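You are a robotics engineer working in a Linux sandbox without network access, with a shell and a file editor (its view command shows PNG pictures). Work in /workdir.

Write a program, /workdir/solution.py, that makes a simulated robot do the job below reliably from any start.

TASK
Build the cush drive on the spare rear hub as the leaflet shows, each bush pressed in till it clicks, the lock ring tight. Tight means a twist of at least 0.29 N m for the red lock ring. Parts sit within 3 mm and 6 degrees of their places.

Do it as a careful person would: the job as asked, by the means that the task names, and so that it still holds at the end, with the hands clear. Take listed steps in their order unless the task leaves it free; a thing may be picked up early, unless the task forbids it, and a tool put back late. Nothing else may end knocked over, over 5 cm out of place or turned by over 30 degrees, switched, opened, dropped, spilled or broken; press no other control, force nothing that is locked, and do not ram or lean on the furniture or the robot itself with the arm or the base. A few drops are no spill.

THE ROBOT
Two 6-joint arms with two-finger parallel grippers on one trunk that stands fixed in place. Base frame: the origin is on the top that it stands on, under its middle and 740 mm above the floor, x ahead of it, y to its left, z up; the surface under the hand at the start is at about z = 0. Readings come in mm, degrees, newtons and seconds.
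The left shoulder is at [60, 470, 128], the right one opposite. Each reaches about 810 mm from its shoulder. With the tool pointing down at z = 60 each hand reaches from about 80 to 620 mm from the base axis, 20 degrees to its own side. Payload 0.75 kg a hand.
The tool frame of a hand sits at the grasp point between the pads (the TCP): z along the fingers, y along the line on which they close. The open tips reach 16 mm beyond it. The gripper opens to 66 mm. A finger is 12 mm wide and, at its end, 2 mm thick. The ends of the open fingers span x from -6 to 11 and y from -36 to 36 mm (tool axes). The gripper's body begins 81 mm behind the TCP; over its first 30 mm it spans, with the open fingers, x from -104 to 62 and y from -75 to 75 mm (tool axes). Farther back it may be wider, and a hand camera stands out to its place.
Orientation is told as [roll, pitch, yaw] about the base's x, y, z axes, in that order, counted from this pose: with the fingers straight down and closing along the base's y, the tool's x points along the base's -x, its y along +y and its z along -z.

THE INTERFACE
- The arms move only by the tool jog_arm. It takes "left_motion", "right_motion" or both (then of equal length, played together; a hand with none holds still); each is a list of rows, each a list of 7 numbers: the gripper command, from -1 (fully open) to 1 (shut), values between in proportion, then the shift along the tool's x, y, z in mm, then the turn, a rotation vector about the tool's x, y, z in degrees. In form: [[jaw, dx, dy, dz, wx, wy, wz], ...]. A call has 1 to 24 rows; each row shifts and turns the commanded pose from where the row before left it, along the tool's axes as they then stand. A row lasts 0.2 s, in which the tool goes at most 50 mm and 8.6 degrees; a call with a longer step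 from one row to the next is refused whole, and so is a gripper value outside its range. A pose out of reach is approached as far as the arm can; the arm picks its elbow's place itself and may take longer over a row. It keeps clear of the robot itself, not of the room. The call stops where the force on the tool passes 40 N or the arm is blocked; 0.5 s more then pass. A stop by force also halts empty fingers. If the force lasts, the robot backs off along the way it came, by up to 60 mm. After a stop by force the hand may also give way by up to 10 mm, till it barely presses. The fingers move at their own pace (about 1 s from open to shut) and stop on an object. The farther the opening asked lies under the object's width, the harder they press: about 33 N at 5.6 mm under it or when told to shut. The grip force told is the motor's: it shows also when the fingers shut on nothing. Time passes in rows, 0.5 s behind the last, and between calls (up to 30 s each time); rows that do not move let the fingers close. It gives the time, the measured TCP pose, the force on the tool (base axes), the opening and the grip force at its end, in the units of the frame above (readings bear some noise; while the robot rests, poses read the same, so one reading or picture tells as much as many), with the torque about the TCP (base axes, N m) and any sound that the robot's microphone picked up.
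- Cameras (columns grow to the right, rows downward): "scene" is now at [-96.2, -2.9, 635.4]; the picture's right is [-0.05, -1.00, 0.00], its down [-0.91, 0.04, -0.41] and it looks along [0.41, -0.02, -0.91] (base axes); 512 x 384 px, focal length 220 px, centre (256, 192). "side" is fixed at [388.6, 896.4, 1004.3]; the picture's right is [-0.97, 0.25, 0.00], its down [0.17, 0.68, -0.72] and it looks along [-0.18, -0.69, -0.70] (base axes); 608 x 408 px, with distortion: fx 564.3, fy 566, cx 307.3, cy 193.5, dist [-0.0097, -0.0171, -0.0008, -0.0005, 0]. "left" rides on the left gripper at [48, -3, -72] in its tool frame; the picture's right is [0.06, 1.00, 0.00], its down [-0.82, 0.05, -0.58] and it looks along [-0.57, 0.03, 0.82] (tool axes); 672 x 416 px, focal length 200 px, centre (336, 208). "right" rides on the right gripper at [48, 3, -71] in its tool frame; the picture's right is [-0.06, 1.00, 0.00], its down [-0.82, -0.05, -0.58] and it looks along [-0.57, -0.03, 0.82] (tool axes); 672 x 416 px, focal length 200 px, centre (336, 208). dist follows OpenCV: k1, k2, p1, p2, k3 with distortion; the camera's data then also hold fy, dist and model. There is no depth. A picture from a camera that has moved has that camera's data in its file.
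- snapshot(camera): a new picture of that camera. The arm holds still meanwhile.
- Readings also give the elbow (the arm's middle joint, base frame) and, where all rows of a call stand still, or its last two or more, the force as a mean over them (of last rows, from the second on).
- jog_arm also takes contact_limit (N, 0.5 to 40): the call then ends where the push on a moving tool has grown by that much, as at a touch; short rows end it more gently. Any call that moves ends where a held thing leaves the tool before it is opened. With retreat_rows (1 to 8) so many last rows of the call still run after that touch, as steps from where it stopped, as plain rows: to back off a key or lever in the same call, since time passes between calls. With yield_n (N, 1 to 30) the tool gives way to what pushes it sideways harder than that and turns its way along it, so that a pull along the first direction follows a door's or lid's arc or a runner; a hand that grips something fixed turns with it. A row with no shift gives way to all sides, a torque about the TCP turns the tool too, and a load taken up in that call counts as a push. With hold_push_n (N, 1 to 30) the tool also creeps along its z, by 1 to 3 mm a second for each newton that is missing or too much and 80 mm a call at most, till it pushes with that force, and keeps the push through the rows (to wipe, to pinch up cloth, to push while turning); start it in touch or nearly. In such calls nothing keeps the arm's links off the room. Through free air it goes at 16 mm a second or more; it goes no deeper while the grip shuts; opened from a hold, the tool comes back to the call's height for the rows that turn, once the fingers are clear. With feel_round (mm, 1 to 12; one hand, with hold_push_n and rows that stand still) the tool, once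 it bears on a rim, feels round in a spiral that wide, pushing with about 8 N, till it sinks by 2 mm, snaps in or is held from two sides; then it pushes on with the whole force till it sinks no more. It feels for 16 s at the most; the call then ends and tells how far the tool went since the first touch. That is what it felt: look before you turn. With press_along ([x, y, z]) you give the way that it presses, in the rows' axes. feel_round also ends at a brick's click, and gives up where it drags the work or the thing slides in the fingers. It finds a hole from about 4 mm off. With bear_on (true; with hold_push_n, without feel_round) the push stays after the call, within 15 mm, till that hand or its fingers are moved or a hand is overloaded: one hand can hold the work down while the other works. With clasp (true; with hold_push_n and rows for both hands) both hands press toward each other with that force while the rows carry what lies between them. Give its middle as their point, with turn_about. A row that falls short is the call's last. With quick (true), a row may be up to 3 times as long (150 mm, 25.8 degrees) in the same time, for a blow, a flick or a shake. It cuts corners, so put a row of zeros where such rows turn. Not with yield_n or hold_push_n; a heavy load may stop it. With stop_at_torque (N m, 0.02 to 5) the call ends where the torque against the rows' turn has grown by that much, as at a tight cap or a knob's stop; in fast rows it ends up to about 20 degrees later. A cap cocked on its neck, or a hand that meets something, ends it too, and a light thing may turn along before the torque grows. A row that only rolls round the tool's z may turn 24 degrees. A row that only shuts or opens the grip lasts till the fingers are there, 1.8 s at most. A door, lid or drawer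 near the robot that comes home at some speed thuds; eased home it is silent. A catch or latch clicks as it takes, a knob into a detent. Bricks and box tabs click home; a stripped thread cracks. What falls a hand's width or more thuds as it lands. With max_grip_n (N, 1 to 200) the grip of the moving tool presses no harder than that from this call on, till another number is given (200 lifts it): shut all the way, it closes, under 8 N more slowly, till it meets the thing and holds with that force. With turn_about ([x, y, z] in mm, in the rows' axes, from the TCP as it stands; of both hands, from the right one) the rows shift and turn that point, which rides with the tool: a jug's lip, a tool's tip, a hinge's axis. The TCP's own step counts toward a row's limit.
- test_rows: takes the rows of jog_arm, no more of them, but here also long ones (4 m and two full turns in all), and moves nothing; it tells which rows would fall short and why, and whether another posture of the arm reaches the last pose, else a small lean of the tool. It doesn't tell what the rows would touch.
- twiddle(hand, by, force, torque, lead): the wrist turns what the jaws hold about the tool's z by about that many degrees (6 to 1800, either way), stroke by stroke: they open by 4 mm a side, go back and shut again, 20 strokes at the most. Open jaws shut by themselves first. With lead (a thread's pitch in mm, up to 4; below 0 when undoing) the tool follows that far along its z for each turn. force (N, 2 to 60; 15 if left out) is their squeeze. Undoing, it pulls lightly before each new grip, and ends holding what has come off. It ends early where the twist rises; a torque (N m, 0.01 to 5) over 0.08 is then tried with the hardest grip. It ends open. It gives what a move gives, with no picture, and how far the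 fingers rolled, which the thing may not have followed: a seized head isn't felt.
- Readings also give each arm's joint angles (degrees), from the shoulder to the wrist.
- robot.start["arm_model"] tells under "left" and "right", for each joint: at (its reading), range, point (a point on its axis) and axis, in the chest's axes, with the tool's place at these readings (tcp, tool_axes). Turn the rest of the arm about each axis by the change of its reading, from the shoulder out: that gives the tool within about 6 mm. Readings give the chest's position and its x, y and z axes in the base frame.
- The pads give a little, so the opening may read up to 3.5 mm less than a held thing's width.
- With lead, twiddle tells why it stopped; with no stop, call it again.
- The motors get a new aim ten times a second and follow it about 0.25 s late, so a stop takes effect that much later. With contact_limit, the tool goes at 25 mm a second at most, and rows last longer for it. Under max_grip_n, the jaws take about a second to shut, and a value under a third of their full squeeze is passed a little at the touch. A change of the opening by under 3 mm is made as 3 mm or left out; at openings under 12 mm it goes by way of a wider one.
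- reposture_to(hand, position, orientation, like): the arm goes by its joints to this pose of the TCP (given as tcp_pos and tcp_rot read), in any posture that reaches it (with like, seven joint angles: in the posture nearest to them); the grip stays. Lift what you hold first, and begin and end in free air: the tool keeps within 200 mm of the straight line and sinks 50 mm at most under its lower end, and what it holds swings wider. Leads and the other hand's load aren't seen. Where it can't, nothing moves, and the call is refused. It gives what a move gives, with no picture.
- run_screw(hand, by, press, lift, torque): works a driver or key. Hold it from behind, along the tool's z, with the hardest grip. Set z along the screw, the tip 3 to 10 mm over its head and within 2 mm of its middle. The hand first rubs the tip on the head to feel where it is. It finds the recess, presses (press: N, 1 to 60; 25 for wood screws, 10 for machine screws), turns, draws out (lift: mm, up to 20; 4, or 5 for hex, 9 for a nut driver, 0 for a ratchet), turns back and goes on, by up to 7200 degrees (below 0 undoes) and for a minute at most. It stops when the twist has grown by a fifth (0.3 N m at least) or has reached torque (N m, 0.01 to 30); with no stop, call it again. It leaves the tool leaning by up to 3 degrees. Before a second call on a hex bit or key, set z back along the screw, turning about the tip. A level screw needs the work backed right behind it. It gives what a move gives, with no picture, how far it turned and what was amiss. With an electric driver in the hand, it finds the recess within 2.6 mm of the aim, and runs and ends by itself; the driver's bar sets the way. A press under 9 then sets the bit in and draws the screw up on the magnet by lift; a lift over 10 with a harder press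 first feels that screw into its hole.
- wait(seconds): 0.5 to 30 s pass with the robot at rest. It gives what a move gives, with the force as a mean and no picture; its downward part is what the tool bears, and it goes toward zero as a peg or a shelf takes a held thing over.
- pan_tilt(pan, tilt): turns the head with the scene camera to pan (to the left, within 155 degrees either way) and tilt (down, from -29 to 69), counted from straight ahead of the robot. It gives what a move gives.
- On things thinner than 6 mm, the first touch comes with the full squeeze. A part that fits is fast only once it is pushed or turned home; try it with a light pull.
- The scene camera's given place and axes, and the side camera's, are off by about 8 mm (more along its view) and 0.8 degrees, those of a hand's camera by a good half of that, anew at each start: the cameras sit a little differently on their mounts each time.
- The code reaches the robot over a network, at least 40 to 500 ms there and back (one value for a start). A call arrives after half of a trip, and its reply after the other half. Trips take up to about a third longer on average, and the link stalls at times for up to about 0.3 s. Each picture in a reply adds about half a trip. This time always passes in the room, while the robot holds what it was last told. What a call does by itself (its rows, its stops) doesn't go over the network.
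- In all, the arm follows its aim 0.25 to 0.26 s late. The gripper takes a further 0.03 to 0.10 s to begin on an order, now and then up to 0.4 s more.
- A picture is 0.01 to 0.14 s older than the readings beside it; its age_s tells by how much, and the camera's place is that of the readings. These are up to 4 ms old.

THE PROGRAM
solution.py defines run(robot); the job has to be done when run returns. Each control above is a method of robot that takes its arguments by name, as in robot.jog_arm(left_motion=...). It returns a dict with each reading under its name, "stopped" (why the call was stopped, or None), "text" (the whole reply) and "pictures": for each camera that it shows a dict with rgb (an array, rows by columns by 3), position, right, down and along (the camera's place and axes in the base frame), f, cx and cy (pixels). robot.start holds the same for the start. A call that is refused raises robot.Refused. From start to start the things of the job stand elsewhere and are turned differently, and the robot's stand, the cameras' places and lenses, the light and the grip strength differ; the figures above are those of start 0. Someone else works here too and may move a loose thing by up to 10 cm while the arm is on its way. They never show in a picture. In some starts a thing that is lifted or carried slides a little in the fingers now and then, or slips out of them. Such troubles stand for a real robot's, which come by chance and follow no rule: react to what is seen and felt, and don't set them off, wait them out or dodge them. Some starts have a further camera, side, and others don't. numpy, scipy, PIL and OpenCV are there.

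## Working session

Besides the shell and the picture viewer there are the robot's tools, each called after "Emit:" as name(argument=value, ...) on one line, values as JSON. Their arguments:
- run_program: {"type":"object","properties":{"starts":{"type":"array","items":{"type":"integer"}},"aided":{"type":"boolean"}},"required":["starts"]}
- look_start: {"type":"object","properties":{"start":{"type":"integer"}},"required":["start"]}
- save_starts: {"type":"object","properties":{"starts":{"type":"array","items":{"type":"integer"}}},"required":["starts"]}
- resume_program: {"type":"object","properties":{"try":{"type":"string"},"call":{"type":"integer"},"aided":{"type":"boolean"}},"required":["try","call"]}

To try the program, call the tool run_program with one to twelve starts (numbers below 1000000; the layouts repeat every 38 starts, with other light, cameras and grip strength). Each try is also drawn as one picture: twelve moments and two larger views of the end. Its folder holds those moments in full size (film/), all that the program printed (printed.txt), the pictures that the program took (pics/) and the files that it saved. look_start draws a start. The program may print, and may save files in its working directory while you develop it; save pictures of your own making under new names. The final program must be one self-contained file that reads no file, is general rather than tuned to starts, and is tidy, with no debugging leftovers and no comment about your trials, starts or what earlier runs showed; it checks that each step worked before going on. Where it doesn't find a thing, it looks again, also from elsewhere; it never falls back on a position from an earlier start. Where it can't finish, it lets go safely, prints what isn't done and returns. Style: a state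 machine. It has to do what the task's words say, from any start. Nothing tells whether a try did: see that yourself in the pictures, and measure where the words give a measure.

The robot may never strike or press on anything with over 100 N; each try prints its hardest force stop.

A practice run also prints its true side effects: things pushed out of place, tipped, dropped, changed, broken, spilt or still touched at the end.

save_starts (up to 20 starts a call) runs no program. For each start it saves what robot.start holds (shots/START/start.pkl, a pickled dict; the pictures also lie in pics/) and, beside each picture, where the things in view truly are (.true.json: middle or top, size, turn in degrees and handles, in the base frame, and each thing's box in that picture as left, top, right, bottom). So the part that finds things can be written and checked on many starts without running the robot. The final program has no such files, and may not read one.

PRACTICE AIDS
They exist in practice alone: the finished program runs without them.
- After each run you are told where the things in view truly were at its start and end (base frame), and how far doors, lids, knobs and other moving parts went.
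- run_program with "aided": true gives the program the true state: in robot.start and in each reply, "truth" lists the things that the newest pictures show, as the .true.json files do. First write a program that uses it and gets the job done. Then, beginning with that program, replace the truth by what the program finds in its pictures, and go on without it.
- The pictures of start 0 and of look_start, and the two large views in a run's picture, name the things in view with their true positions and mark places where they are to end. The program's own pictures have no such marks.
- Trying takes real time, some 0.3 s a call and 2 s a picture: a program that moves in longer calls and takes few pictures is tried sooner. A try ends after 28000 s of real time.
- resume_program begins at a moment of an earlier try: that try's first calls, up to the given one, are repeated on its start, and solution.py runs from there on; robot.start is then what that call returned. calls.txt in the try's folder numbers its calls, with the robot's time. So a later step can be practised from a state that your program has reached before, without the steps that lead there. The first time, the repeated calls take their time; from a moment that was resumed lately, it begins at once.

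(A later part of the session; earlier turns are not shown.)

Emit:
run_program(starts=[82,83,84,85,86,87,88,89,90,91,92,93])

```text
start 82: the program ran to its end; ended at 770 s after 561 calls; force stops 0; side effects: none; picture: runs/049_start82/film.png
truly, at the start (base frame, mm): blue inner spacer middle [349.0, 167.0, 6.0], turned 65.0 degrees; five-pin drive flange middle [142.0, 319.0, 24.0], turned -14.0 degrees; quick-change sprocket middle [389.0, -254.0, 23.0], turned -88.0 degrees; black axle collar middle [222.0, -261.0, 10.0], turned 10.0 degrees; orange cush bush middle [160.0, -137.0, 14.0], turned 53.0 degrees; orange cush bush middle [277.0, 216.0, 14.0], turned -34.0 degrees; orange cush bush middle [107.0, -40.0, 14.0], turned 93.0 degrees; orange cush bush middle [97.0, 40.0, 14.0], turned -17.0 degrees; orange cush bush middle [413.0, 212.0, 14.0], turned 107.0 degrees; red lock ring middle [228.0, -152.0, 7.0], turned 88.0 degrees; black sprocket rest middle [389.0, -254.0, 10.0], turned -98.0 degrees; cush drive leaflet middle [608.0, 52.0, 133.0], turned -89.0 degrees
truly, at the end (base frame, mm): blue inner spacer middle [285.0, 7.0, 84.0], turned 127.0 degrees; five-pin drive flange middle [287.0, 3.0, 97.0], turned -162.0 degrees; quick-change sprocket middle [286.0, 7.0, 101.0], turned -162.0 degrees; black axle collar middle [286.0, 8.0, 130.0], turned -128.0 degrees; orange cush bush middle [249.0, -20.0, 76.0], turned 13.0 degrees; orange cush bush middle [248.0, 34.0, 76.0], turned -32.0 degrees; orange cush bush middle [300.0, -36.0, 76.0], turned -109.0 degrees; orange cush bush middle [332.0, 8.0, 76.0], turned 174.0 degrees; orange cush bush middle [299.0, 51.0, 76.0], turned 42.0 degrees; red lock ring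 middle [286.0, 8.0, 111.0], turned 79.0 degrees; black sprocket rest middle [389.0, -254.0, 10.0], turned -98.0 degrees; steel drip pan middle [484.0, -471.0, 10.0], turned -90.0 degrees; steel drip pan middle [477.0, 489.0, 10.0], turned -90.0 degrees; awning hub grease tin middle [539.0, -476.0, 34.0], turned -90.0 degrees; awning contact spray can middle [659.0, -470.0, 107.0], turned -90.0 degrees; awning chain lube can middle [652.0, 490.0, 107.0], turned -90.0 degrees
The cush drive is built.

start 83: the program ran to its end; ended at 715 s after 546 calls; force stops 0; side effects: none; picture: runs/049_start83/film.png
truly, at the start (base frame, mm): blue inner spacer middle [386.0, 315.0, 6.0], turned 168.0 degrees; five-pin drive flange middle [308.0, 204.0, 24.0], turned -18.0 degrees; quick-change sprocket middle [347.0, -196.0, 23.0], turned -88.0 degrees; black axle collar middle [124.0, -149.0, 10.0], turned 96.0 degrees; orange cush bush middle [94.0, -17.0, 14.0], turned -139.0 degrees; orange cush bush middle [106.0, 229.0, 14.0], turned -103.0 degrees; orange cush bush middle [161.0, 147.0, 14.0], turned -11.0 degrees; orange cush bush middle [489.0, 5.0, 14.0], turned 26.0 degrees; orange cush bush middle [167.0, 258.0, 14.0], turned -151.0 degrees; red lock ring middle [200.0, -139.0, 7.0], turned 86.0 degrees; steel drip pan middle [512.0, 474.0, 10.0], turned -93.0 degrees; steel drip pan middle [454.0, -484.0, 10.0], turned -93.0 degrees; awning hub grease tin middle [509.0, -493.0, 34.0], turned -93.0 degrees; awning chain lube can middle [687.0, 463.0, 107.0], turned -93.0 degrees; awning contact spray can middle [629.0, -495.0, 107.0], turned -93.0 degrees; black sprocket rest middle [347.0, -196.0, 10.0], turned -98.0 degrees
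truly, at the end (base frame, mm): blue inner spacer middle [289.0, 6.0, 84.0], turned 165.0 degrees; five-pin drive flange middle [285.0, 4.0, 97.0], turned 122.0 degrees; quick-change sprocket middle [288.0, 7.0, 101.0], turned -94.0 degrees; black axle collar middle [289.0, 7.0, 130.0], turned -51.0 degrees; orange cush bush middle [300.0, -38.0, 76.0], turned -69.0 degrees; orange cush bush middle [305.0, 49.0, 76.0], turned -121.0 degrees; orange cush bush middle [250.0, -18.0, 76.0], turned 100.0 degrees; orange cush bush middle [334.0, 4.0, 76.0], turned 92.0 degrees; orange cush bush middle [253.0, 36.0, 76.0], turned -145.0 degrees; red lock ring middle [288.0, 6.0, 111.0], turned 89.0 degrees; steel drip pan middle [454.0, -484.0, 10.0], turned -93.0 degrees; awning hub grease tin middle [509.0, -493.0, 34.0], turned -93.0 degrees; black sprocket rest middle [347.0, -196.0, 10.0], turned -98.0 degrees; steel drip pan middle [512.0, 474.0, 10.0], turned -93.0 degrees; awning contact spray can middle [629.0, -495.0, 107.0], turned -93.0 degrees; awning chain lube can middle [687.0, 463.0, 107.0], turned -93.0 degrees
The cush drive is built.

start 84: the program ran to its end; ended at 732 s after 556 calls; force stops 0; side effects: none; picture: runs/049_start84/film.png
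truly, at the start (base frame, mm): blue inner spacer middle [291.0, 382.0, 6.0], turned -13.0 degrees; five-pin drive flange middle [274.0, 239.0, 24.0], turned 165.0 degrees; quick-change sprocket middle [362.0, -155.0, 23.0], turned -93.0 degrees; black axle collar middle [416.0, -3.0, 10.0], turned -31.0 degrees; orange cush bush middle [462.0, 79.0, 14.0], turned -177.0 degrees; orange cush bush middle [94.0, 342.0, 14.0], turned -174.0 degrees; orange cush bush middle [116.0, 171.0, 14.0], turned 116.0 degrees; orange cush bush middle [432.0, 200.0, 14.0], turned -158.0 degrees; orange cush bush middle [388.0, 63.0, 14.0], turned -59.0 degrees; red lock ring middle [76.0, -280.0, 7.0], turned 38.0 degrees; awning hub grease tin middle [489.0, -431.0, 34.0], turned -94.0 degrees; steel drip pan middle [435.0, -423.0, 10.0], turned -94.0 degrees; awning contact spray can middle [609.0, -434.0, 107.0], turned -94.0 degrees
truly, at the end (base frame, mm): blue inner spacer middle [270.0, 69.0, 84.0], turned -98.0 degrees; five-pin drive flange middle [267.0, 66.0, 97.0], turned 122.0 degrees; quick-change sprocket middle [270.0, 69.0, 101.0], turned 50.0 degrees; black axle collar middle [271.0, 68.0, 130.0], turned -83.0 degrees; orange cush bush middle [316.0, 66.0, 76.0], turned 104.0 degrees; orange cush bush middle [235.0, 98.0, 76.0], turned -152.0 degrees; orange cush bush middle [232.0, 44.0, 76.0], turned -140.0 degrees; orange cush bush middle [288.0, 111.0, 76.0], turned -105.0 degrees; orange cush bush middle [282.0, 24.0, 76.0], turned 45.0 degrees; red lock ring middle [271.0, 68.0, 111.0], turned 168.0 degrees; steel drip pan middle [435.0, -423.0, 10.0], turned -94.0 degrees; awning hub grease tin middle [489.0, -431.0, 34.0], turned -94.0 degrees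; steel drip pan middle [496.0, 535.0, 10.0], turned -94.0 degrees; awning contact spray can middle [609.0, -434.0, 107.0], turned -94.0 degrees; black sprocket rest middle [362.0, -155.0, 10.0], turned -103.0 degrees; awning chain lube can middle [670.0, 524.0, 107.0], turned -94.0 degrees
The cush drive is built.

start 85: the program ran to its end; ended at 649 s after 483 calls; force stops 0; side effects: none; picture: runs/049_start85/film.png
truly, at the start (base frame, mm): blue inner spacer middle [101.0, 190.0, 6.0], turned 64.0 degrees; five-pin drive flange middle [282.0, 307.0, 24.0], turned 73.0 degrees; quick-change sprocket middle [318.0, -259.0, 23.0], turned -98.0 degrees; black axle collar middle [410.0, -118.0, 10.0], turned -127.0 degrees; orange cush bush middle [118.0, 41.0, 14.0], turned -163.0 degrees; orange cush bush middle [416.0, 102.0, 14.0], turned -141.0 degrees; orange cush bush middle [468.0, 207.0, 14.0], turned 62.0 degrees; orange cush bush middle [427.0, -14.0, 14.0], turned 53.0 degrees; orange cush bush middle [162.0, 119.0, 14.0], turned 47.0 degrees; red lock ring middle [167.0, -140.0, 7.0], turned -18.0 degrees; black sprocket rest middle [318.0, -259.0, 10.0], turned -108.0 degrees; cush drive leaflet middle [618.0, 1.0, 133.0], turned -94.0 degrees
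truly, at the end (base frame, mm): blue inner spacer middle [277.0, -8.0, 84.0], turned 69.0 degrees; five-pin drive flange middle [273.0, -5.0, 97.0], turned 48.0 degrees; quick-change sprocket middle [277.0, -7.0, 101.0], turned 120.0 degrees; black axle collar middle [277.0, -8.0, 130.0], turned 167.0 degrees; orange cush bush middle [286.0, -52.0, 76.0], turned -158.0 degrees; orange cush bush middle [237.0, -31.0, 76.0], turned -82.0 degrees; orange cush bush middle [242.0, 23.0, 76.0], turned 116.0 degrees; orange cush bush middle [322.0, -12.0, 76.0], turned 132.0 degrees; orange cush bush middle [294.0, 35.0, 76.0], turned 16.0 degrees; red lock ring middle [276.0, -7.0, 111.0], turned -15.0 degrees; black sprocket rest middle [318.0, -259.0, 10.0], turned -108.0 degrees; steel drip pan middle [425.0, -504.0, 10.0], turned -95.0 degrees; awning hub grease tin middle [479.0, -514.0, 34.0], turned -95.0 degrees; steel drip pan middle [516.0, 452.0, 10.0], turned -95.0 degrees; awning contact spray can middle [599.0, -520.0, 107.0], turned -95.0 degrees; awning chain lube can middle [690.0, 435.0, 107.0], turned -95.0 degrees
The cush drive is built.

start 86: the program ran to its end; ended at 760 s after 472 calls; force stops 0; side effects: none; picture: runs/049_start86/film.png
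truly, at the start (base frame, mm): blue inner spacer middle [91.0, 39.0, 6.0], turned -23.0 degrees; five-pin drive flange middle [423.0, 122.0, 24.0], turned 178.0 degrees; quick-change sprocket middle [345.0, -233.0, 23.0], turned -93.0 degrees; black axle collar middle [312.0, -400.0, 10.0], turned -117.0 degrees; orange cush bush middle [391.0, -51.0, 14.0], turned -130.0 degrees; orange cush bush middle [399.0, 255.0, 14.0], turned 42.0 degrees; orange cush bush middle [243.0, 223.0, 14.0], turned -8.0 degrees; orange cush bush middle [337.0, 258.0, 14.0], turned 66.0 degrees; orange cush bush middle [138.0, 270.0, 14.0], turned 117.0 degrees; red lock ring middle [110.0, -37.0, 7.0], turned -65.0 degrees; black sprocket rest middle [345.0, -233.0, 10.0], turned -103.0 degrees; cush drive leaflet middle [605.0, -110.0, 133.0], turned -89.0 degrees; steel drip pan middle [452.0, 428.0, 10.0], turned -90.0 degrees
truly, at the end (base frame, mm): blue inner spacer middle [260.0, -53.0, 84.0], turned -20.0 degrees; five-pin drive flange middle [256.0, -56.0, 97.0], turned 126.0 degrees; quick-change sprocket middle [260.0, -54.0, 101.0], turned -18.0 degrees; black axle collar middle [259.0, -54.0, 130.0], turned -71.0 degrees; orange cush bush middle [274.0, -97.0, 76.0], turned -48.0 degrees; orange cush bush middle [223.0, -81.0, 76.0], turned 46.0 degrees; orange cush bush middle [306.0, -53.0, 76.0], turned -65.0 degrees; orange cush bush middle [274.0, -9.0, 76.0], turned 4.0 degrees; orange cush bush middle [222.0, -26.0, 76.0], turned 146.0 degrees; red lock ring middle [260.0, -53.0, 111.0], turned -26.0 degrees; steel drip pan middle [452.0, 428.0, 10.0], turned -90.0 degrees; black sprocket rest middle [345.0, -233.0, 10.0], turned -103.0 degrees; steel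 drip pan middle [458.0, -532.0, 10.0], turned -90.0 degrees; awning hub grease tin middle [513.0, -537.0, 34.0], turned -90.0 degrees; awning chain lube can middle [627.0, 429.0, 107.0], turned -90.0 degrees; awning contact spray can middle [633.0, -531.0, 107.0], turned -90.0 degrees
The cush drive is built.

start 87: the program ran to its end; ended at 685 s after 471 calls; force stops 0; side effects: none; picture: runs/049_start87/film.png
truly, at the start (base frame, mm): blue inner spacer middle [407.0, 99.0, 6.0], turned -73.0 degrees; five-pin drive flange middle [407.0, 247.0, 24.0], turned 1.0 degrees; quick-change sprocket middle [364.0, -235.0, 23.0], turned -96.0 degrees; black axle collar middle [81.0, -76.0, 10.0], turned 134.0 degrees; orange cush bush middle [126.0, 38.0, 14.0], turned -163.0 degrees; orange cush bush middle [464.0, 145.0, 14.0], turned 71.0 degrees; orange cush bush middle [124.0, 128.0, 14.0], turned 139.0 degrees; orange cush bush middle [-31.0, 172.0, 14.0], turned 126.0 degrees; orange cush bush middle [466.0, -28.0, 14.0], turned 130.0 degrees; red lock ring middle [174.0, -192.0, 7.0], turned -127.0 degrees; black sprocket rest middle [364.0, -235.0, 10.0], turned -106.0 degrees; cush drive leaflet middle [609.0, 43.0, 133.0], turned -91.0 degrees
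truly, at the end (base frame, mm): blue inner spacer middle [258.0, 33.0, 84.0], turned -84.0 degrees; five-pin drive flange middle [259.0, 37.0, 97.0], turned -19.0 degrees; quick-change sprocket middle [258.0, 33.0, 101.0], turned 53.0 degrees; black axle collar middle [258.0, 33.0, 130.0], turned 164.0 degrees; orange cush bush middle [272.0, -11.0, 76.0], turned 160.0 degrees; orange cush bush middle [272.0, 76.0, 76.0], turned 123.0 degrees; orange cush bush middle [220.0, 6.0, 76.0], turned -147.0 degrees; orange cush bush middle [221.0, 60.0, 76.0], turned -163.0 degrees; orange cush bush middle [304.0, 32.0, 76.0], turned 130.0 degrees; red lock ring middle [258.0, 33.0, 111.0], turned -135.0 degrees; steel drip pan middle [450.0, -448.0, 10.0], turned -90.0 degrees; awning hub grease tin middle [505.0, -454.0, 34.0], turned -90.0 degrees; steel drip pan middle [455.0, 512.0, 10.0], turned -90.0 degrees; black sprocket rest middle [364.0, -235.0, 10.0], turned -106.0 degrees; awning contact spray can middle [625.0, -449.0, 107.0], turned -90.0 degrees; awning chain lube can middle [630.0, 511.0, 107.0], turned -90.0 degrees
The cush drive is built.

start 88: the program ran to its end; ended at 788 s after 481 calls; force stops 0; side effects: none; picture: runs/049_start88/film.png
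truly, at the start (base frame, mm): blue inner spacer middle [213.0, 242.0, 6.0], turned -18.0 degrees; five-pin drive flange middle [342.0, 247.0, 24.0], turned 135.0 degrees; quick-change sprocket middle [359.0, -166.0, 23.0], turned -83.0 degrees; black axle collar middle [46.0, -251.0, 10.0], turned 147.0 degrees; orange cush bush middle [401.0, 106.0, 14.0], turned 95.0 degrees; orange cush bush middle [188.0, -102.0, 14.0], turned 54.0 degrees; orange cush bush middle [274.0, 130.0, 14.0], turned -49.0 degrees; orange cush bush middle [146.0, 95.0, 14.0], turned 133.0 degrees; orange cush bush middle [136.0, 28.0, 14.0], turned 113.0 degrees; red lock ring middle [241.0, -340.0, 7.0], turned 58.0 degrees; black sprocket rest middle [359.0, -166.0, 10.0], turned -93.0 degrees; cush drive leaflet middle [625.0, 50.0, 133.0], turned -97.0 degrees
truly, at the end (base frame, mm): blue inner spacer middle [281.0, 5.0, 84.0], turned -125.0 degrees; five-pin drive flange middle [285.0, 5.0, 97.0], turned -92.0 degrees; quick-change sprocket middle [280.0, 5.0, 101.0], turned -92.0 degrees; black axle collar middle [280.0, 5.0, 130.0], turned -98.0 degrees; orange cush bush middle [296.0, 48.0, 76.0], turned 13.0 degrees; orange cush bush middle [242.0, -21.0, 76.0], turned 12.0 degrees; orange cush bush middle [244.0, 33.0, 76.0], turned -167.0 degrees; orange cush bush middle [293.0, -39.0, 76.0], turned 158.0 degrees; orange cush bush middle [326.0, 4.0, 76.0], turned 35.0 degrees; red lock ring middle [280.0, 5.0, 111.0], turned 66.0 degrees; steel drip pan middle [459.0, -481.0, 10.0], turned -92.0 degrees; awning hub grease tin middle [513.0, -488.0, 34.0], turned -92.0 degrees; steel drip pan middle [492.0, 478.0, 10.0], turned -92.0 degrees; black sprocket rest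 middle [359.0, -166.0, 10.0], turned -93.0 degrees; awning contact spray can middle [633.0, -487.0, 107.0], turned -92.0 degrees; awning chain lube can middle [667.0, 472.0, 107.0], turned -92.0 degrees
The cush drive is built.

start 89: the program ran to its end; ended at 645 s after 484 calls; force stops 0; side effects: none; picture: runs/049_start89/film.png
truly, at the start (base frame, mm): blue inner spacer middle [166.0, 330.0, 6.0], turned 36.0 degrees; five-pin drive flange middle [379.0, 214.0, 24.0], turned 24.0 degrees; quick-change sprocket middle [333.0, -177.0, 23.0], turned -91.0 degrees; black axle collar middle [152.0, -80.0, 10.0], turned -129.0 degrees; orange cush bush middle [409.0, 330.0, 14.0], turned 12.0 degrees; orange cush bush middle [147.0, 16.0, 14.0], turned 177.0 degrees; orange cush bush middle [154.0, 199.0, 14.0], turned 157.0 degrees; orange cush bush middle [238.0, 200.0, 14.0], turned 70.0 degrees; orange cush bush middle [414.0, 77.0, 14.0], turned 135.0 degrees; red lock ring middle [301.0, -303.0, 7.0], turned 12.0 degrees; steel drip pan middle [447.0, 509.0, 10.0], turned -87.0 degrees; steel drip pan middle [492.0, -449.0, 10.0], turned -87.0 degrees; awning hub grease tin middle [547.0, -452.0, 34.0], turned -87.0 degrees; awning chain lube can middle [622.0, 518.0, 107.0], turned -87.0 degrees; awning contact spray can middle [667.0, -441.0, 107.0], turned -87.0 degrees; black sprocket rest middle [333.0, -177.0, 10.0], turned -101.0 degrees
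truly, at the end (base frame, mm): blue inner spacer middle [275.0, 20.0, 84.0], turned 39.0 degrees; five-pin drive flange middle [276.0, 25.0, 97.0], turned -16.0 degrees; quick-change sprocket middle [275.0, 21.0, 101.0], turned -160.0 degrees; black axle collar middle [275.0, 21.0, 130.0], turned -129.0 degrees; orange cush bush middle [287.0, 65.0, 76.0], turned -47.0 degrees; orange cush bush middle [291.0, -22.0, 76.0], turned 135.0 degrees; orange cush bush middle [239.0, -8.0, 76.0], turned -98.0 degrees; orange cush bush middle [236.0, 46.0, 76.0], turned 81.0 degrees; orange cush bush middle [321.0, 23.0, 76.0], turned 19.0 degrees; red lock ring middle [275.0, 21.0, 111.0], turned 39.0 degrees; steel drip pan middle [447.0, 509.0, 10.0], turned -87.0 degrees; steel drip pan middle [492.0, -449.0, 10.0], turned -87.0 degrees; awning hub grease tin middle [547.0, -452.0, 34.0], turned -87.0 degrees; black sprocket rest middle [333.0, -177.0, 10.0], turned -101.0 degrees; awning chain lube can middle [622.0, 518.0, 107.0], turned -87.0 degrees; awning contact spray can middle [667.0, -441.0, 107.0], turned -87.0 degrees
The cush drive is built.

start 90: the program ran to its end; ended at 719 s after 546 calls; force stops 0; side effects: none; picture: runs/049_start90/film.png
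truly, at the start (base frame, mm): blue inner spacer middle [108.0, -41.0, 6.0], turned 60.0 degrees; five-pin drive flange middle [347.0, 159.0, 24.0], turned -166.0 degrees; quick-change sprocket middle [318.0, -316.0, 23.0], turned -68.0 degrees; black axle collar middle [16.0, -279.0, 10.0], turned -112.0 degrees; orange cush bush middle [131.0, -154.0, 14.0], turned 98.0 degrees; orange cush bush middle [419.0, -56.0, 14.0], turned -7.0 degrees; orange cush bush middle [187.0, 98.0, 14.0], turned -61.0 degrees; orange cush bush middle [186.0, 218.0, 14.0], turned -128.0 degrees; orange cush bush middle [396.0, 3.0, 14.0], turned 157.0 degrees; red lock ring middle [188.0, -325.0, 7.0], turned -174.0 degrees; awning chain lube can middle [599.0, 426.0, 107.0], turned -88.0 degrees; steel drip pan middle [424.0, 422.0, 10.0], turned -88.0 degrees; black sprocket rest middle [318.0, -316.0, 10.0], turned -78.0 degrees; cush drive leaflet middle [591.0, -55.0, 133.0], turned -86.0 degrees
truly, at the end (base frame, mm): blue inner spacer middle [242.0, -64.0, 84.0], turned 91.0 degrees; five-pin drive flange middle [244.0, -68.0, 97.0], turned -161.0 degrees; quick-change sprocket middle [243.0, -64.0, 101.0], turned -17.0 degrees; black axle collar middle [242.0, -64.0, 130.0], turned -154.0 degrees; orange cush bush middle [206.0, -92.0, 76.0], turned 160.0 degrees; orange cush bush middle [258.0, -107.0, 76.0], turned 28.0 degrees; orange cush bush middle [204.0, -38.0, 76.0], turned -26.0 degrees; orange cush bush middle [255.0, -20.0, 76.0], turned 156.0 degrees; orange cush bush middle [288.0, -63.0, 76.0], turned -95.0 degrees; red lock ring middle [242.0, -64.0, 111.0], turned -167.0 degrees; black sprocket rest middle [318.0, -316.0, 10.0], turned -78.0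 degrees; steel drip pan middle [424.0, 422.0, 10.0], turned -88.0 degrees; steel drip pan middle [451.0, -538.0, 10.0], turned -88.0 degrees; awning hub grease tin middle [506.0, -542.0, 34.0], turned -88.0 degrees; awning chain lube can middle [599.0, 426.0, 107.0], turned -88.0 degrees; awning contact spray can middle [626.0, -533.0, 107.0], turned -88.0 degrees
The cush drive is built.

start 91: the program ran to its end; ended at 653 s after 501 calls; force stops 0; side effects: none; picture: runs/049_start91/film.png
truly, at the start (base frame, mm): blue inner spacer middle [103.0, 281.0, 6.0], turned -14.0 degrees; five-pin drive flange middle [355.0, 186.0, 24.0], turned -62.0 degrees; quick-change sprocket middle [353.0, -194.0, 23.0], turned -90.0 degrees; black axle collar middle [87.0, -106.0, 10.0], turned 63.0 degrees; orange cush bush middle [184.0, 221.0, 14.0], turned 54.0 degrees; orange cush bush middle [96.0, 78.0, 14.0], turned -154.0 degrees; orange cush bush middle [14.0, 280.0, 14.0], turned -141.0 degrees; orange cush bush middle [390.0, 31.0, 14.0], turned -17.0 degrees; orange cush bush middle [245.0, 350.0, 14.0], turned -143.0 degrees; red lock ring middle [79.0, -261.0, 7.0], turned -25.0 degrees; steel drip pan middle [457.0, -434.0, 10.0], turned -89.0 degrees; awning hub grease tin middle [512.0, -438.0, 34.0], turned -89.0 degrees; awning contact spray can middle [632.0, -430.0, 107.0], turned -89.0 degrees; steel drip pan middle [433.0, 526.0, 10.0], turned -89.0 degrees; black sprocket rest middle [353.0, -194.0, 10.0], turned -100.0 degrees; awning chain lube can middle [608.0, 530.0, 107.0], turned -89.0 degrees
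truly, at the end (base frame, mm): blue inner spacer middle [250.0, 41.0, 84.0], turned -20.0 degrees; five-pin drive flange middle [255.0, 41.0, 97.0], turned -89.0 degrees; quick-change sprocket middle [250.0, 41.0, 101.0], turned 127.0 degrees; black axle collar middle [250.0, 41.0, 130.0], turned 176.0 degrees; orange cush bush middle [214.0, 13.0, 76.0], turned 136.0 degrees; orange cush bush middle [266.0, -2.0, 76.0], turned -151.0 degrees; orange cush bush middle [263.0, 85.0, 76.0], turned -131.0 degrees; orange cush bush middle [296.0, 42.0, 76.0], turned -144.0 degrees; orange cush bush middle [212.0, 67.0, 76.0], turned -162.0 degrees; red lock ring middle [250.0, 41.0, 111.0], turned -47.0 degrees; steel drip pan middle [433.0, 526.0, 10.0], turned -89.0 degrees; steel drip pan middle [457.0, -434.0, 10.0], turned -89.0 degrees; awning hub grease tin middle [512.0, -438.0, 34.0], turned -89.0 degrees; black sprocket rest middle [353.0, -194.0, 10.0], turned -100.0 degrees; awning chain lube can middle [608.0, 530.0, 107.0], turned -89.0 degrees; awning contact spray can middle [632.0, -430.0, 107.0], turned -89.0 degrees
The cush drive is built.

start 92: the program ran to its end; ended at 709 s after 493 calls; force stops 0; side effects: none; picture: runs/049_start92/film.png
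truly, at the start (base frame, mm): blue inner spacer middle [373.0, 196.0, 6.0], turned 32.0 degrees; five-pin drive flange middle [355.0, 308.0, 24.0], turned -90.0 degrees; quick-change sprocket middle [336.0, -188.0, 23.0], turned -99.0 degrees; black axle collar middle [134.0, -252.0, 10.0], turned -35.0 degrees; orange cush bush middle [455.0, 286.0, 14.0], turned -31.0 degrees; orange cush bush middle [148.0, 91.0, 14.0], turned -169.0 degrees; orange cush bush middle [232.0, 298.0, 14.0], turned 156.0 degrees; orange cush bush middle [420.0, 16.0, 14.0], turned 87.0 degrees; orange cush bush middle [166.0, 227.0, 14.0], turned 168.0 degrees; red lock ring middle [176.0, -62.0, 7.0], turned -20.0 degrees; awning hub grease tin middle [477.0, -447.0, 34.0], turned -97.0 degrees; steel drip pan middle [423.0, -436.0, 10.0], turned -97.0 degrees; awning contact spray can middle [597.0, -456.0, 107.0], turned -97.0 degrees; steel drip pan middle [534.0, 518.0, 10.0], turned -97.0 degrees; black sprocket rest middle [336.0, -188.0, 10.0], turned -109.0 degrees; awning chain lube can middle [708.0, 497.0, 107.0], turned -97.0 degrees
truly, at the end (base frame, mm): blue inner spacer middle [285.0, 63.0, 84.0], turned -1.0 degrees; five-pin drive flange middle [289.0, 63.0, 97.0], turned -97.0 degrees; quick-change sprocket middle [285.0, 64.0, 101.0], turned 119.0 degrees; black axle collar middle [285.0, 63.0, 130.0], turned -44.0 degrees; orange cush bush middle [304.0, 105.0, 76.0], turned -118.0 degrees; orange cush bush middle [331.0, 58.0, 76.0], turned 121.0 degrees; orange cush bush middle [251.0, 95.0, 76.0], turned 146.0 degrees; orange cush bush middle [294.0, 18.0, 76.0], turned 95.0 degrees; orange cush bush middle [245.0, 41.0, 76.0], turned -116.0 degrees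; red lock ring middle [285.0, 63.0, 111.0], turned -140.0 degrees; steel drip pan middle [423.0, -436.0, 10.0], turned -97.0 degrees; awning hub grease tin middle [477.0, -447.0, 34.0], turned -97.0 degrees; black sprocket rest middle [336.0, -188.0, 10.0], turned -109.0 degrees; awning contact spray can middle [597.0, -456.0, 107.0], turned -97.0 degrees; steel drip pan middle [534.0, 518.0, 10.0], turned -97.0 degrees
The cush drive is built.

start 93: the program ran to its end; ended at 828 s after 645 calls; force stops 1, the hardest at 44 N; side effects: none; picture: runs/049_start93/film.png
truly, at the start (base frame, mm): blue inner spacer middle [462.0, 2.0, 6.0], turned 106.0 degrees; five-pin drive flange middle [393.0, 220.0, 24.0], turned -179.0 degrees; quick-change sprocket middle [396.0, -235.0, 23.0], turned -84.0 degrees; black axle collar middle [253.0, -226.0, 10.0], turned -24.0 degrees; orange cush bush middle [145.0, -82.0, 14.0], turned -39.0 degrees; orange cush bush middle [122.0, 80.0, 14.0], turned -133.0 degrees; orange cush bush middle [290.0, 211.0, 14.0], turned -114.0 degrees; orange cush bush middle [192.0, 122.0, 14.0], turned 88.0 degrees; orange cush bush middle [166.0, 205.0, 14.0], turned 147.0 degrees; red lock ring middle [45.0, -157.0, 7.0], turned 31.0 degrees; black sprocket rest middle [396.0, -235.0, 10.0], turned -94.0 degrees; cush drive leaflet middle [639.0, -10.0, 133.0], turned -82.0 degrees
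truly, at the end (base frame, mm): blue inner spacer middle [291.0, -59.0, 84.0], turned 89.0 degrees; five-pin drive flange middle [287.0, -61.0, 97.0], turned 131.0 degrees; quick-change sprocket middle [291.0, -58.0, 101.0], turned 59.0 degrees; black axle collar middle [291.0, -59.0, 130.0], turned -35.0 degrees; orange cush bush middle [336.0, -54.0, 76.0], turned 56.0 degrees; orange cush bush middle [309.0, -101.0, 76.0], turned -123.0 degrees; orange cush bush middle [301.0, -14.0, 76.0], turned -152.0 degrees; orange cush bush middle [256.0, -89.0, 76.0], turned -140.0 degrees; orange cush bush middle [251.0, -35.0, 76.0], turned 173.0 degrees; red lock ring middle [291.0, -59.0, 111.0], turned 13.0 degrees; steel drip pan middle [440.0, 438.0, 10.0], turned -85.0 degrees; black sprocket rest middle [396.0, -235.0, 10.0], turned -94.0 degrees; steel drip pan middle [530.0, -518.0, 10.0], turned -85.0 degrees; awning chain lube can middle [614.0, 454.0, 107.0], turned -85.0 degrees; awning hub grease tin middle [585.0, -518.0, 34.0], turned -85.0 degrees
The cush drive is built.
```

```bash
cd /workdir; ./ev 049; ./gz 049; ./lg 049_start93 | grep -n -B14 -A10 ">> .*force" | cut -c1-170 | head -80
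```

```text
82 snaps 5 press 2 lower 5 twist 0.28 0.42 0.52 z 104.66 103.38 turn 1070 take_b2@180 SLID@206 SLID@252 
83 snaps 5 press 2 lower 5 twist 0.06 0.28 0.56 z 103.91 turn 1098 SLID@287 take_b4@287 SLID@288 LEFT[509] recove9@509 search9@512 
84 snaps 5 press 2 lower 5 twist 0.23 0.45 0.55 z 102.25 turn 1117 SLID@105 take_b0@105 SLID@184 SLID@286 
85 snaps 5 press 3 lower 5 twist 0.06 0.37 0.66 z 103.27 turn 1091 search5@290 
86 snaps 5 press 1 lower 5 twist 0.22 0.49 0.52 z 103.46 turn 1098 examin6@284 search6@297 
87 snaps 5 press 3 lower 5 twist 0.36 0.5 0.58 z 103.19 turn 1118 SLID@286 
88 snaps 5 press 3 lower 5 twist 0.34 0.57 z 102.75 turn 1089 
89 snaps 5 press 2 lower 5 twist 0.09 0.43 0.56 z 103.09 turn 1089 
90 snaps 5 press 4 lower 5 twist 0.16 0.49 0.69 z 103.87 turn 1094 SLID@204 take_b2@204 SLID@230 SLID@327 
91 snaps 5 press 3 lower 5 twist 0.3 0.45 0.51 z 103.63 turn 1113 SLID@349 LEFT[350] recove7@350 search7@353 SLID@485 
92 snaps 5 press 4 lower 5 twist 0.18 0.42 0.66 z 103.29 turn 1090 
93 snaps 5 press 10 lower 5 twist 0.11 0.42 0.63 z 102.84 turn 1091 
orange bush 71 -1.4+-1.3 [-5.03, -4.97] [0.01, 1.25]
blue spacer 12 -1.0+-0.6 [-1.99, -1.81] [-0.39, -0.03]
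drive flange 12 -1.0+-0.5 [-1.89, -1.62] [-0.71, 0.26]
sprocket 13 0.8+-0.9 [-1.09, -1.06] [1.54, 1.61]
red lock ring 12 -0.9+-0.5 [-1.7, -1.55] [-0.4, 0.24]
black collar 13 -1.2+-0.9 [-3.46, -2.44] [-0.28, -0.12]
220-[272] thumb [-0.87 1.67 -0.9] [-3.7 6. 29.2]
221-[273] thumb [-0.85 1.67 -0.79] [-4.6 7.2 34.3]
222-[276] mv z139.0 [-7.91 -2.49 3.33] [5.1 -10.2 1.5] w38.0
223-[276] == press_home 3 t=361
224-[279] mv z250.2 [0.09 1.61 0.17] [5.3 -0.8 1.8] w65.8
225-[282] mv z119.0 [-0.6 2.42 -0.08] [-0.1 3.1 2.7] w38.0
226-[285] mv z107.0 [1.08 1.31 1.92] [0.6 1.5 2.8] w19.1
227-[286] thumb [1.8 2.32 0.04] [2.7 6. 10.5]
228-[287] thumb [2. 2.41 -0.16] [3.1 4.1 14.3]
229-[288] thumb [2.01 2.41 -0.25] [2.2 2.3 20.4]
230-[289] thumb [2.11 2.41 -0.24] [1.6 1.2 23.1]
231-[290] thumb [2.22 2.41 -0.24] [-0.1 -1.3 27.8]
232-[291] thumb [3.34 2.7 -0.54] [-0.5 -3.3 31.1]
233-[292] thumb [3.44 2.69 -0.44] [-1.2 -4.2 38.9]
234:[293] >> stopped in row 2 (right hand): the force on the tool passed its limit at 44 N (the readings are from after the stop)
235-[293] thumb [3.24 2.39 -0.14] [-1.6 -3.1 4.2]
236-[296] mv z139.0 [0.79 -0.11 3.78] [-0.9 -1.8 -4.2] w38.3
237-[296] == press_home 3 t=387
238-[299] mv z249.9 [-0.87 -2.4 -0.1] [0.7 -1.1 -5.4] w66.1
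239-[302] mv z115.7 [-1.33 0.15 -4.37] [1. -1.3 3.2] w38.0
240-[305] mv z104.4 [1.48 0.16 -1.62] [1.3 -1.2 5.2] w18.8
241-[306] thumb [1.48 0.16 -1.62] [0.7 -4.5 16.9]
242-[307] thumb [1.48 0.15 -1.62] [-1.5 0.7 18.2]
243-[308] thumb [1.38 0.15 -1.5] [-1. 0.8 21.5]
244-[309] thumb [1.28 0.04 -1.47] [-1.4 3.3 23.8]
```

```bash
cd /workdir && ./lg 049_start93 | sed -n 135,275p | grep -v "map \|held\|free" | cut -c1-130
```

```text
[160] == grasp 2 t=219
[162] mv z55.9 [1.14 -0.46 2.52] [3.7 17.9 0.5] w46.1
[165] mv z45.4 [1.11 -0.57 -7.95] [1.6 4.1 2.9] w46.1
[168] mv z50.6 [-0.29 -0.42 -2.79] [0. 4.8 3.8] w46.1
[169] again [0.16 0.17 0.13] share 0.94 91
[171] mv z36.5 [-0.18 0.8 2.06] [4.2 17.9 -0.9] w46.1
[171] == lift 2 t=229
[173] grip w 25.5 [-0.73 -2.06 -4.28] [1.9 7.6 0.4]
[176] mv z58.5 [-0.43 -2.28 -1.43] [0.6 0.1 -4.4] w46.4
[176] == locate 2 t=234
[179] mv z82.3 [0.23 1.03 3.85] [2.8 17.7 1.] w66.1
[180] found [192.67 121.5 0.24] [-0.98 0.15 0.26] share 0.70 69
[180] == grasp 2 t=237
[182] mv z53.1 [-0.53 0.45 -0.61] [4.8 18.3 0.2] w46.1
[183] again [0.05 -0.2 0.02] share 0.98 96
[185] mv z35.9 [0.13 0.13 1.13] [4.8 17.8 -0.4] w46.1
[185] == lift 2 t=241
[187] grip w 25.5 [-0.62 -2.15 -1.7] [-0.5 -4. -0.5]
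[188] mv z26.8 [-0.43 -0.34 1.6] [-0.1 -3.1 -5.6] w25.5
[189] == carry 2 t=244
[189] seat [258.34 -90.23 62.] cost 8.7
[192] mv z101.4 [-0.52 -0.86 -2.63] [1.3 1.9 2.4] w25.5
[193] == enter_pocket 2 t=252
[194] mv z96.2 [-0.4 -0.69 2.13] [4.5 9. 0.4] w25.5
[195] mv z83.2 [-0.49 -1.3 -1.8] [1.5 1. 2.8] w27.0
[196] mv z76.5 [-0.37 -0.45 0.94] [-3.2 -4.1 6.5] w29.0
[196] dip 12.0 [1.14 0.86 -3.56] [-3.2 -4.1 6.5] 29.0
[197] mv z74.5 [0.87 1.32 -1.09] [0.5 -0.1 2.4] w29.0
[198] mv z71.6 [0.38 0.7 -1.69] [-3.7 -6.1 -0.9] w29.0
[199] mv z66.8 [-0.28 0.09 -2.51] [-3.6 -7.3 -1.8] w29.0
[200] mv z63.5 [-0.46 0.34 -2.54] [-4.7 -8.5 -0.9] w29.0
[200] == press_in 2 t=258
[201] >> the right: [-0.2, -1.5, 0.1]
[202] felt [-1.63 -0.81 1.71] [3.3 3.8 -3.4] 29.0 False
[205] mv z124.7 [-2.81 -4.26 -2.59] [-0.4 -2.1 -4.4] w38.0
[205] == inspect 2 t=280
[206] mv z135.3 [0.43 -0.99 0.55] [-1.2 -1.2 -4.1] w65.8
[207] sits orange bush [-0.7 -0.2 1.8] lean 0.8 share 0.89 82
[207] == press_home 3 t=281
[210] mv z119.0 [0.71 2.72 -0.09] [0.5 1.7 3.1] w38.0
[213] mv z105.7 [0.04 -1.16 0.6] [2.1 3. 8.4] w18.8
[214] thumb [0.54 -0.68 0.09] [0.8 1.8 12.6]
[215] thumb [0.55 -0.48 -0.01] [3.4 2.5 19.]
[216] thumb [0.65 -0.59 -0.01] [2.6 2.5 23.4]
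[217] thumb [0.65 -0.69 -0.01] [1.2 -1. 29.4]
[218] thumb [0.75 -0.79 -0.01] [-0.4 -1.4 34.8]
[221] mv z136.9 [-1.03 -1.78 1.17] [-0.6 -1. -4.3] w38.0
[221] == press_home 3 t=295
[224] mv z119.8 [1.31 0.53 0.69] [1.7 2.8 2.9] w38.0
[227] mv z105.7 [0.66 0.03 0.62] [3.8 4.1 7.5] w19.1
[228] thumb [0.78 0.83 0.14] [4. 1.9 10.7]
[229] thumb [1.28 0.82 -0.36] [3.3 3.2 20.1]
[230] thumb [1.49 0.72 -0.06] [2.9 1.3 22.9]
[231] thumb [1.59 0.61 -0.06] [0.3 -1.6 27.9]
[232] thumb [1.49 0.51 -0.06] [-1.1 -3.3 34.6]
[233] thumb [1.5 0.41 -0.15] [-0.7 -5.2 39.1]
[236] mv z135.5 [-0.52 0.12 1.3] [-1.6 -0.7 -4.6] w38.0
[236] == press_home 3 t=310
[239] mv z249.4 [-1.43 -1. -0.62] [0.7 -0.7 4.] w66.1
[242] mv z121.1 [0.21 -1.78 1.07] [-0.9 3. 1.1] w38.0
[245] mv z108.3 [0.38 -0.12 2.24] [5.3 -15.5 2.1] w19.1
[246] thumb [0.38 -0.16 -1.86] [5.1 -15.4 2.2]
[247] thumb [0.38 -0.08 -1.73] [4.7 -13.5 4.2]
[248] thumb [0.29 -0.09 -1.6] [4.1 -11.3 6.7]
[249] thumb [0.3 0. -1.48] [2.8 -9.5 8.5]
[250] thumb [0.31 0.09 -1.45] [2.8 -8.3 9.7]
[251] thumb [0.32 0.18 -1.31] [1.6 -6.3 12.5]
[252] thumb [0.23 0.08 -1.3] [0.6 -3.3 15.3]
[253] thumb [0.24 0.16 -1.16] [0.9 -2.2 15.9]
[254] thumb [0.05 0.06 -0.85] [-1.2 1.7 19.2]
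[255] thumb [0.06 0.06 -0.82] [-1. 3.2 21.2]
[258] mv z136.0 [0.29 -1.01 2.4] [-4.9 12.6 -2.6] w38.0
[258] == press_home 3 t=338
[263] mv z121.5 [-0.21 -1.19 1.21] [6.6 -13.1 0.7] w38.0
[266] mv z105.2 [-0.87 1.17 -1.13] [0.7 -1.3 6.4] w19.1
[267] thumb [-0.95 1.37 -1.1] [2.8 -4.6 15.6]
[268] thumb [-0.93 1.47 -1.08] [0.6 -2.9 18.3]
[269] thumb [-0.92 1.47 -1.07] [-0.7 1.3 20.8]
[270] thumb [-0.9 1.56 -0.93] [-0.5 1.3 22.]
[271] thumb [-0.88 1.57 -0.92] [-2.4 4.2 26.2]
[272] thumb [-0.87 1.67 -0.9] [-3.7 6. 29.2]
[273] thumb [-0.85 1.67 -0.79] [-4.6 7.2 34.3]
[276] mv z139.0 [-7.91 -2.49 3.33] [5.1 -10.2 1.5] w38.0
[276] == press_home 3 t=361
[279] mv z250.2 [0.09 1.61 0.17] [5.3 -0.8 1.8] w65.8
[282] mv z119.0 [-0.6 2.42 -0.08] [-0.1 3.1 2.7] w38.0
[285] mv z107.0 [1.08 1.31 1.92] [0.6 1.5 2.8] w19.1
[286] thumb [1.8 2.32 0.04] [2.7 6. 10.5]
[287] thumb [2. 2.41 -0.16] [3.1 4.1 14.3]
[288] thumb [2.01 2.41 -0.25] [2.2 2.3 20.4]
[289] thumb [2.11 2.41 -0.24] [1.6 1.2 23.1]
[290] thumb [2.22 2.41 -0.24] [-0.1 -1.3 27.8]
[291] thumb [3.34 2.7 -0.54] [-0.5 -3.3 31.1]
[292] thumb [3.44 2.69 -0.44] [-1.2 -4.2 38.9]
[293] >> stopped in row 2 (right hand): the force on the tool passed its limit at 44 N (the readings are from after the stop)
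[293] thumb [3.24 2.39 -0.14] [-1.6 -3.1 4.2]
[296] mv z139.0 [0.79 -0.11 3.78] [-0.9 -1.8 -4.2] w38.3
[296] == press_home 3 t=387
[299] mv z249.9 [-0.87 -2.4 -0.1] [0.7 -1.1 -5.4] w66.1
[302] mv z115.7 [-1.33 0.15 -4.37] [1. -1.3 3.2] w38.0
[305] mv z104.4 [1.48 0.16 -1.62] [1.3 -1.2 5.2] w18.8
[306] thumb [1.48 0.16 -1.62] [0.7 -4.5 16.9]
[307] thumb [1.48 0.15 -1.62] [-1.5 0.7 18.2]
[308] thumb [1.38 0.15 -1.5] [-1. 0.8 21.5]
[309] thumb [1.28 0.04 -1.47] [-1.4 3.3 23.8]
[310] thumb [1.19 0.12 -1.34] [-1.9 3.2 26.8]
[311] thumb [1.2 0.12 -1.22] [-2.1 3.9 30.9]
[312] thumb [1.1 0.02 -1.22] [-3.5 10.9 31.4]
[313] thumb [1.11 0.01 -1.09] [-3.4 8.1 37.7]
[316] mv z133.0 [1.34 -2.39 -2.33] [-5.9 13. -2.9] w38.0
[316] == press_home 3 t=414
[321] mv z121.0 [1.51 -0.6 0.71] [0.5 -1.6 3.] w38.0
[324] mv z110.5 [-0.27 0.12 4.2] [6. -13.1 2.] w19.1
[325] thumb [-0.34 -0.01 0.52] [7.1 -12.3 1.1]
[326] thumb [-0.12 0.08 -1.27] [3.3 -8.7 1.3]
[327] thumb [-0.11 0.18 -1.25] [5.2 -9.9 5.4]
[328] thumb [-0.08 0.28 -1.21] [4.4 -7.9 7.9]
[329] thumb [-0.07 0.28 -1.1] [2.6 -5.3 9.5]
[330] thumb [-0.14 0.37 -1.06] [1.8 -2.1 11.6]
[331] thumb [-0.11 0.58 -1.04] [1.8 -2.4 13.6]
[332] thumb [-0.19 0.58 -1.01] [0.3 0.2 15.5]
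[333] thumb [-0.18 0.58 -0.69] [-1.9 1.7 18.9]
[334] thumb [-0.14 0.68 -0.66] [-2.3 4.4 21.]
[337] mv z136.8 [-4.69 -4.9 0.96] [0.2 -1.3 -4.8] w38.0
[337] == press_home 3 t=440
[340] mv z249.4 [-1.07 1.7 -0.58] [1. 0.9 -3.1] w66.1
[343] mv z119.5 [1.52 1.83 0.41] [0.4 2.3 2.3] w38.0
[346] mv z105.8 [-0.56 -1.27 0.7] [1. 2.8 8.1] w19.1
[347] thumb [0.15 -0.87 -0.09] [2.9 5.6 17.6]
[348] thumb [0.25 -0.88 -0.19] [1.3 2.4 21.4]
[349] thumb [0.26 -0.98 -0.18] [1.4 1.1 26.3]
[350] thumb [0.26 -1.18 -0.17] [0.8 -0.6 31.4]
[351] >> heard: snap
[351] thumb [-0.53 -1.56 -0.54] [-3.2 -4.8 34.8]
[354] mv z132.5 [-1.69 -3.26 -1.24] [-0.2 -0.5 -4.3] w37.7
[354] == press_home 3 t=463
```

```bash
cd /workdir && ./lg 049_start82 | grep -A62 "== tighten" | head -64 | cut -c1-130
```

```text
[451] == tighten 9 t=596
[454] mv z250.0 [-1.27 -1.39 -0.03] [1.8 -0.6 -3.8] w65.9
[457] mv z165.9 [0.36 -0.61 -1.08] [0.2 -3. 2.2] w65.9
[458] mv z141.4 [0.57 0.24 0.37] [5.6 -13.3 2.3] w65.9
[460] mv z125.7 [0.62 -0.2 -1.34] [-0.1 -2.2 3.6] w65.9
[462] stroke 275 [0.34 0.12 -7.2] [1.6 -6.6 4.5] 0.11 55.6
[466] stroke 275 [-0.26 0.01 -7.08] [-1.4 -1.7 4.2] 0.14 55.6
[470] >> stopped in row 18 (left hand): the torque grew by the amount asked
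[470] stroke 201 [-0.46 -0.67 -7.3] [1.3 -4.7 4.7] -0.13 55.6
[474] twist 143.3 [-0.66 -0.48 -7.09] [-0.4 -0.9 1.8] 0.08 56.1
[475] twist 141.5 [-0.66 -0.38 -7.08] [-0.2 -0.8 0.3] 0.07 56.1
[476] twist 140.3 [-0.66 -0.48 -7.08] [1.5 -1.4 -0.7] 0.11 56.1
[477] twist 138.6 [-0.76 -0.28 -7.08] [1. -1.3 0.1] 0.07 56.1
[478] twist 137.3 [-0.66 -0.48 -7.08] [0.3 -1.4 -0.9] 0.04 56.1
[479] twist 135.5 [-0.66 -0.48 -7.08] [0.7 -0.2 -0.6] 0.11 56.1
[480] twist 134.3 [-0.66 -0.48 -7.07] [0.9 -1.6 -0.5] 0.11 56.1
[481] twist 133.0 [-0.66 -0.48 -7.07] [0.8 -0.9 -1.] 0.05 56.1
[482] twist 131.3 [-0.76 -0.18 -7.08] [-4.7 8.8 -1.] 0.06 56.1
[483] twist 129.4 [-0.76 -0.29 -7.16] [0. -0.5 -0.6] 0.07 56.1
[484] twist 128.3 [-0.66 -0.28 -7.17] [0.8 -1.1 -0.4] 0.06 56.1
[485] twist 126.8 [-0.66 -0.38 -7.17] [1.8 -5.5 1.4] 0.09 56.1
[486] twist 125.1 [-0.66 -0.38 -7.17] [2.7 -7. 3.7] 0.1 56.1
[487] twist 124.0 [-0.66 -0.48 -7.17] [0.2 -1.4 0.9] 0.08 56.1
[488] twist 122.5 [-0.66 -0.48 -7.17] [-4.5 10. -2.] 0.08 56.1
[489] twist 120.9 [-0.66 -0.48 -7.17] [3.2 -7.1 4.2] 0.12 56.1
[490] twist 119.5 [-0.66 -0.48 -7.17] [-1.3 1.2 1.9] 0.15 56.1
[491] twist 118.2 [-0.66 -0.48 -7.17] [-3.5 5.5 0.3] 0.12 56.1
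[492] twist 116.9 [-0.66 -0.48 -7.17] [-3.1 6.2 -0.3] 0.12 56.1
[493] twist 115.2 [-0.66 -0.49 -7.16] [-3.8 8. 0.9] 0.13 56.1
[494] twist 113.4 [-0.66 -0.39 -7.17] [-0.2 0. -0.6] 0.11 56.1
[495] twist 111.6 [-0.66 -0.49 -7.15] [2.8 -8.3 4.1] 0.14 56.1
[496] twist 110.5 [-0.76 -0.48 -7.17] [-1.1 1.2 1.4] 0.12 56.1
[497] twist 108.6 [-0.76 -0.49 -7.26] [2.9 -7. 5.3] 0.08 56.1
[499] mv z161.0 [0.7 1.06 6.12] [-0.2 0.1 -4.5] w65.9
[500] ring [-0.47 -0.98 104.66] share 0.64
[500] == tighten 9 t=684
[503] mv z165.8 [0.06 -0.23 -1.19] [-4.1 9.1 -4.4] w65.9
[504] mv z144.1 [0.57 0.03 3.06] [6.5 -12.9 2.2] w65.9
[506] mv z126.2 [0.32 0.1 -0.82] [1.1 -2. 2.4] w65.9
[508] stroke 275 [-0.68 -0.09 -2.9] [-1.7 2.9 1.6] 0.06 55.6
[512] >> stopped in row 6 (left hand): the torque grew by the amount asked
[512] stroke 44 [-1.17 -1.1 -4.65] [-0.2 -2.3 0.9] -0.08 56.5
[516] twist 144.7 [-0.48 0. -4.96] [-4.1 8.4 -0.2] 0.07 56.3
[517] twist 143.4 [-0.67 -0.5 -4.96] [1.5 -5.2 1.1] 0.14 56.1
[518] twist 142.0 [-0.77 -0.6 -4.74] [-6. 8.5 -3.6] 0.21 55.9
[519] twist 140.8 [-0.97 -0.99 -4.66] [0.3 -1.8 -0.3] 0.2 55.6
[520] twist 138.8 [-0.97 -0.99 -4.65] [-1.2 1.1 -0.1] 0.19 55.4
[521] twist 137.7 [-0.77 -0.89 -4.66] [-1.3 1.2 -0.9] 0.28 55.2
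[522] twist 136.7 [-0.47 -0.6 -4.65] [-2.7 2. 0.2] 0.42 55.2
[523] twist 135.7 [-0.27 -0.21 -4.75] [-0.8 1. -0.3] 0.52 55.0
[525] mv z164.3 [0.72 0.55 7.26] [0.4 0.1 -4.1] w65.9
[526] ring [-0.29 -0.82 103.38] share 0.65
[526] == choose 9 t=723
[526] plan black collar [213.11 -262.57 0.] cost 8.4 ('right', 0)
[529] mv z250.5 [-2.18 0.86 0.51] [1.7 0.4 -4.7] w65.9
[529] == locate 9 t=730
[532] mv z76.7 [-1.07 1.34 -1.29] [0.2 0.5 3.5] w65.9
[533] found [215.3 -262.4 -0.96] [2.19 0.17 -0.96] share 0.89 62
[533] map col(215,-262)
[533] == grasp 9 t=735
[535] mv z45.0 [-0.09 0.78 -0.01] [-0.9 0.2 2.7] w44.1
[536] again [0.16 0.05 -0.7] share 0.74 52
[538] mv z24.1 [-0.52 -0.45 -0.24] [1. 0. 3.1] w44.1
[538] == lift 9 t=740
```

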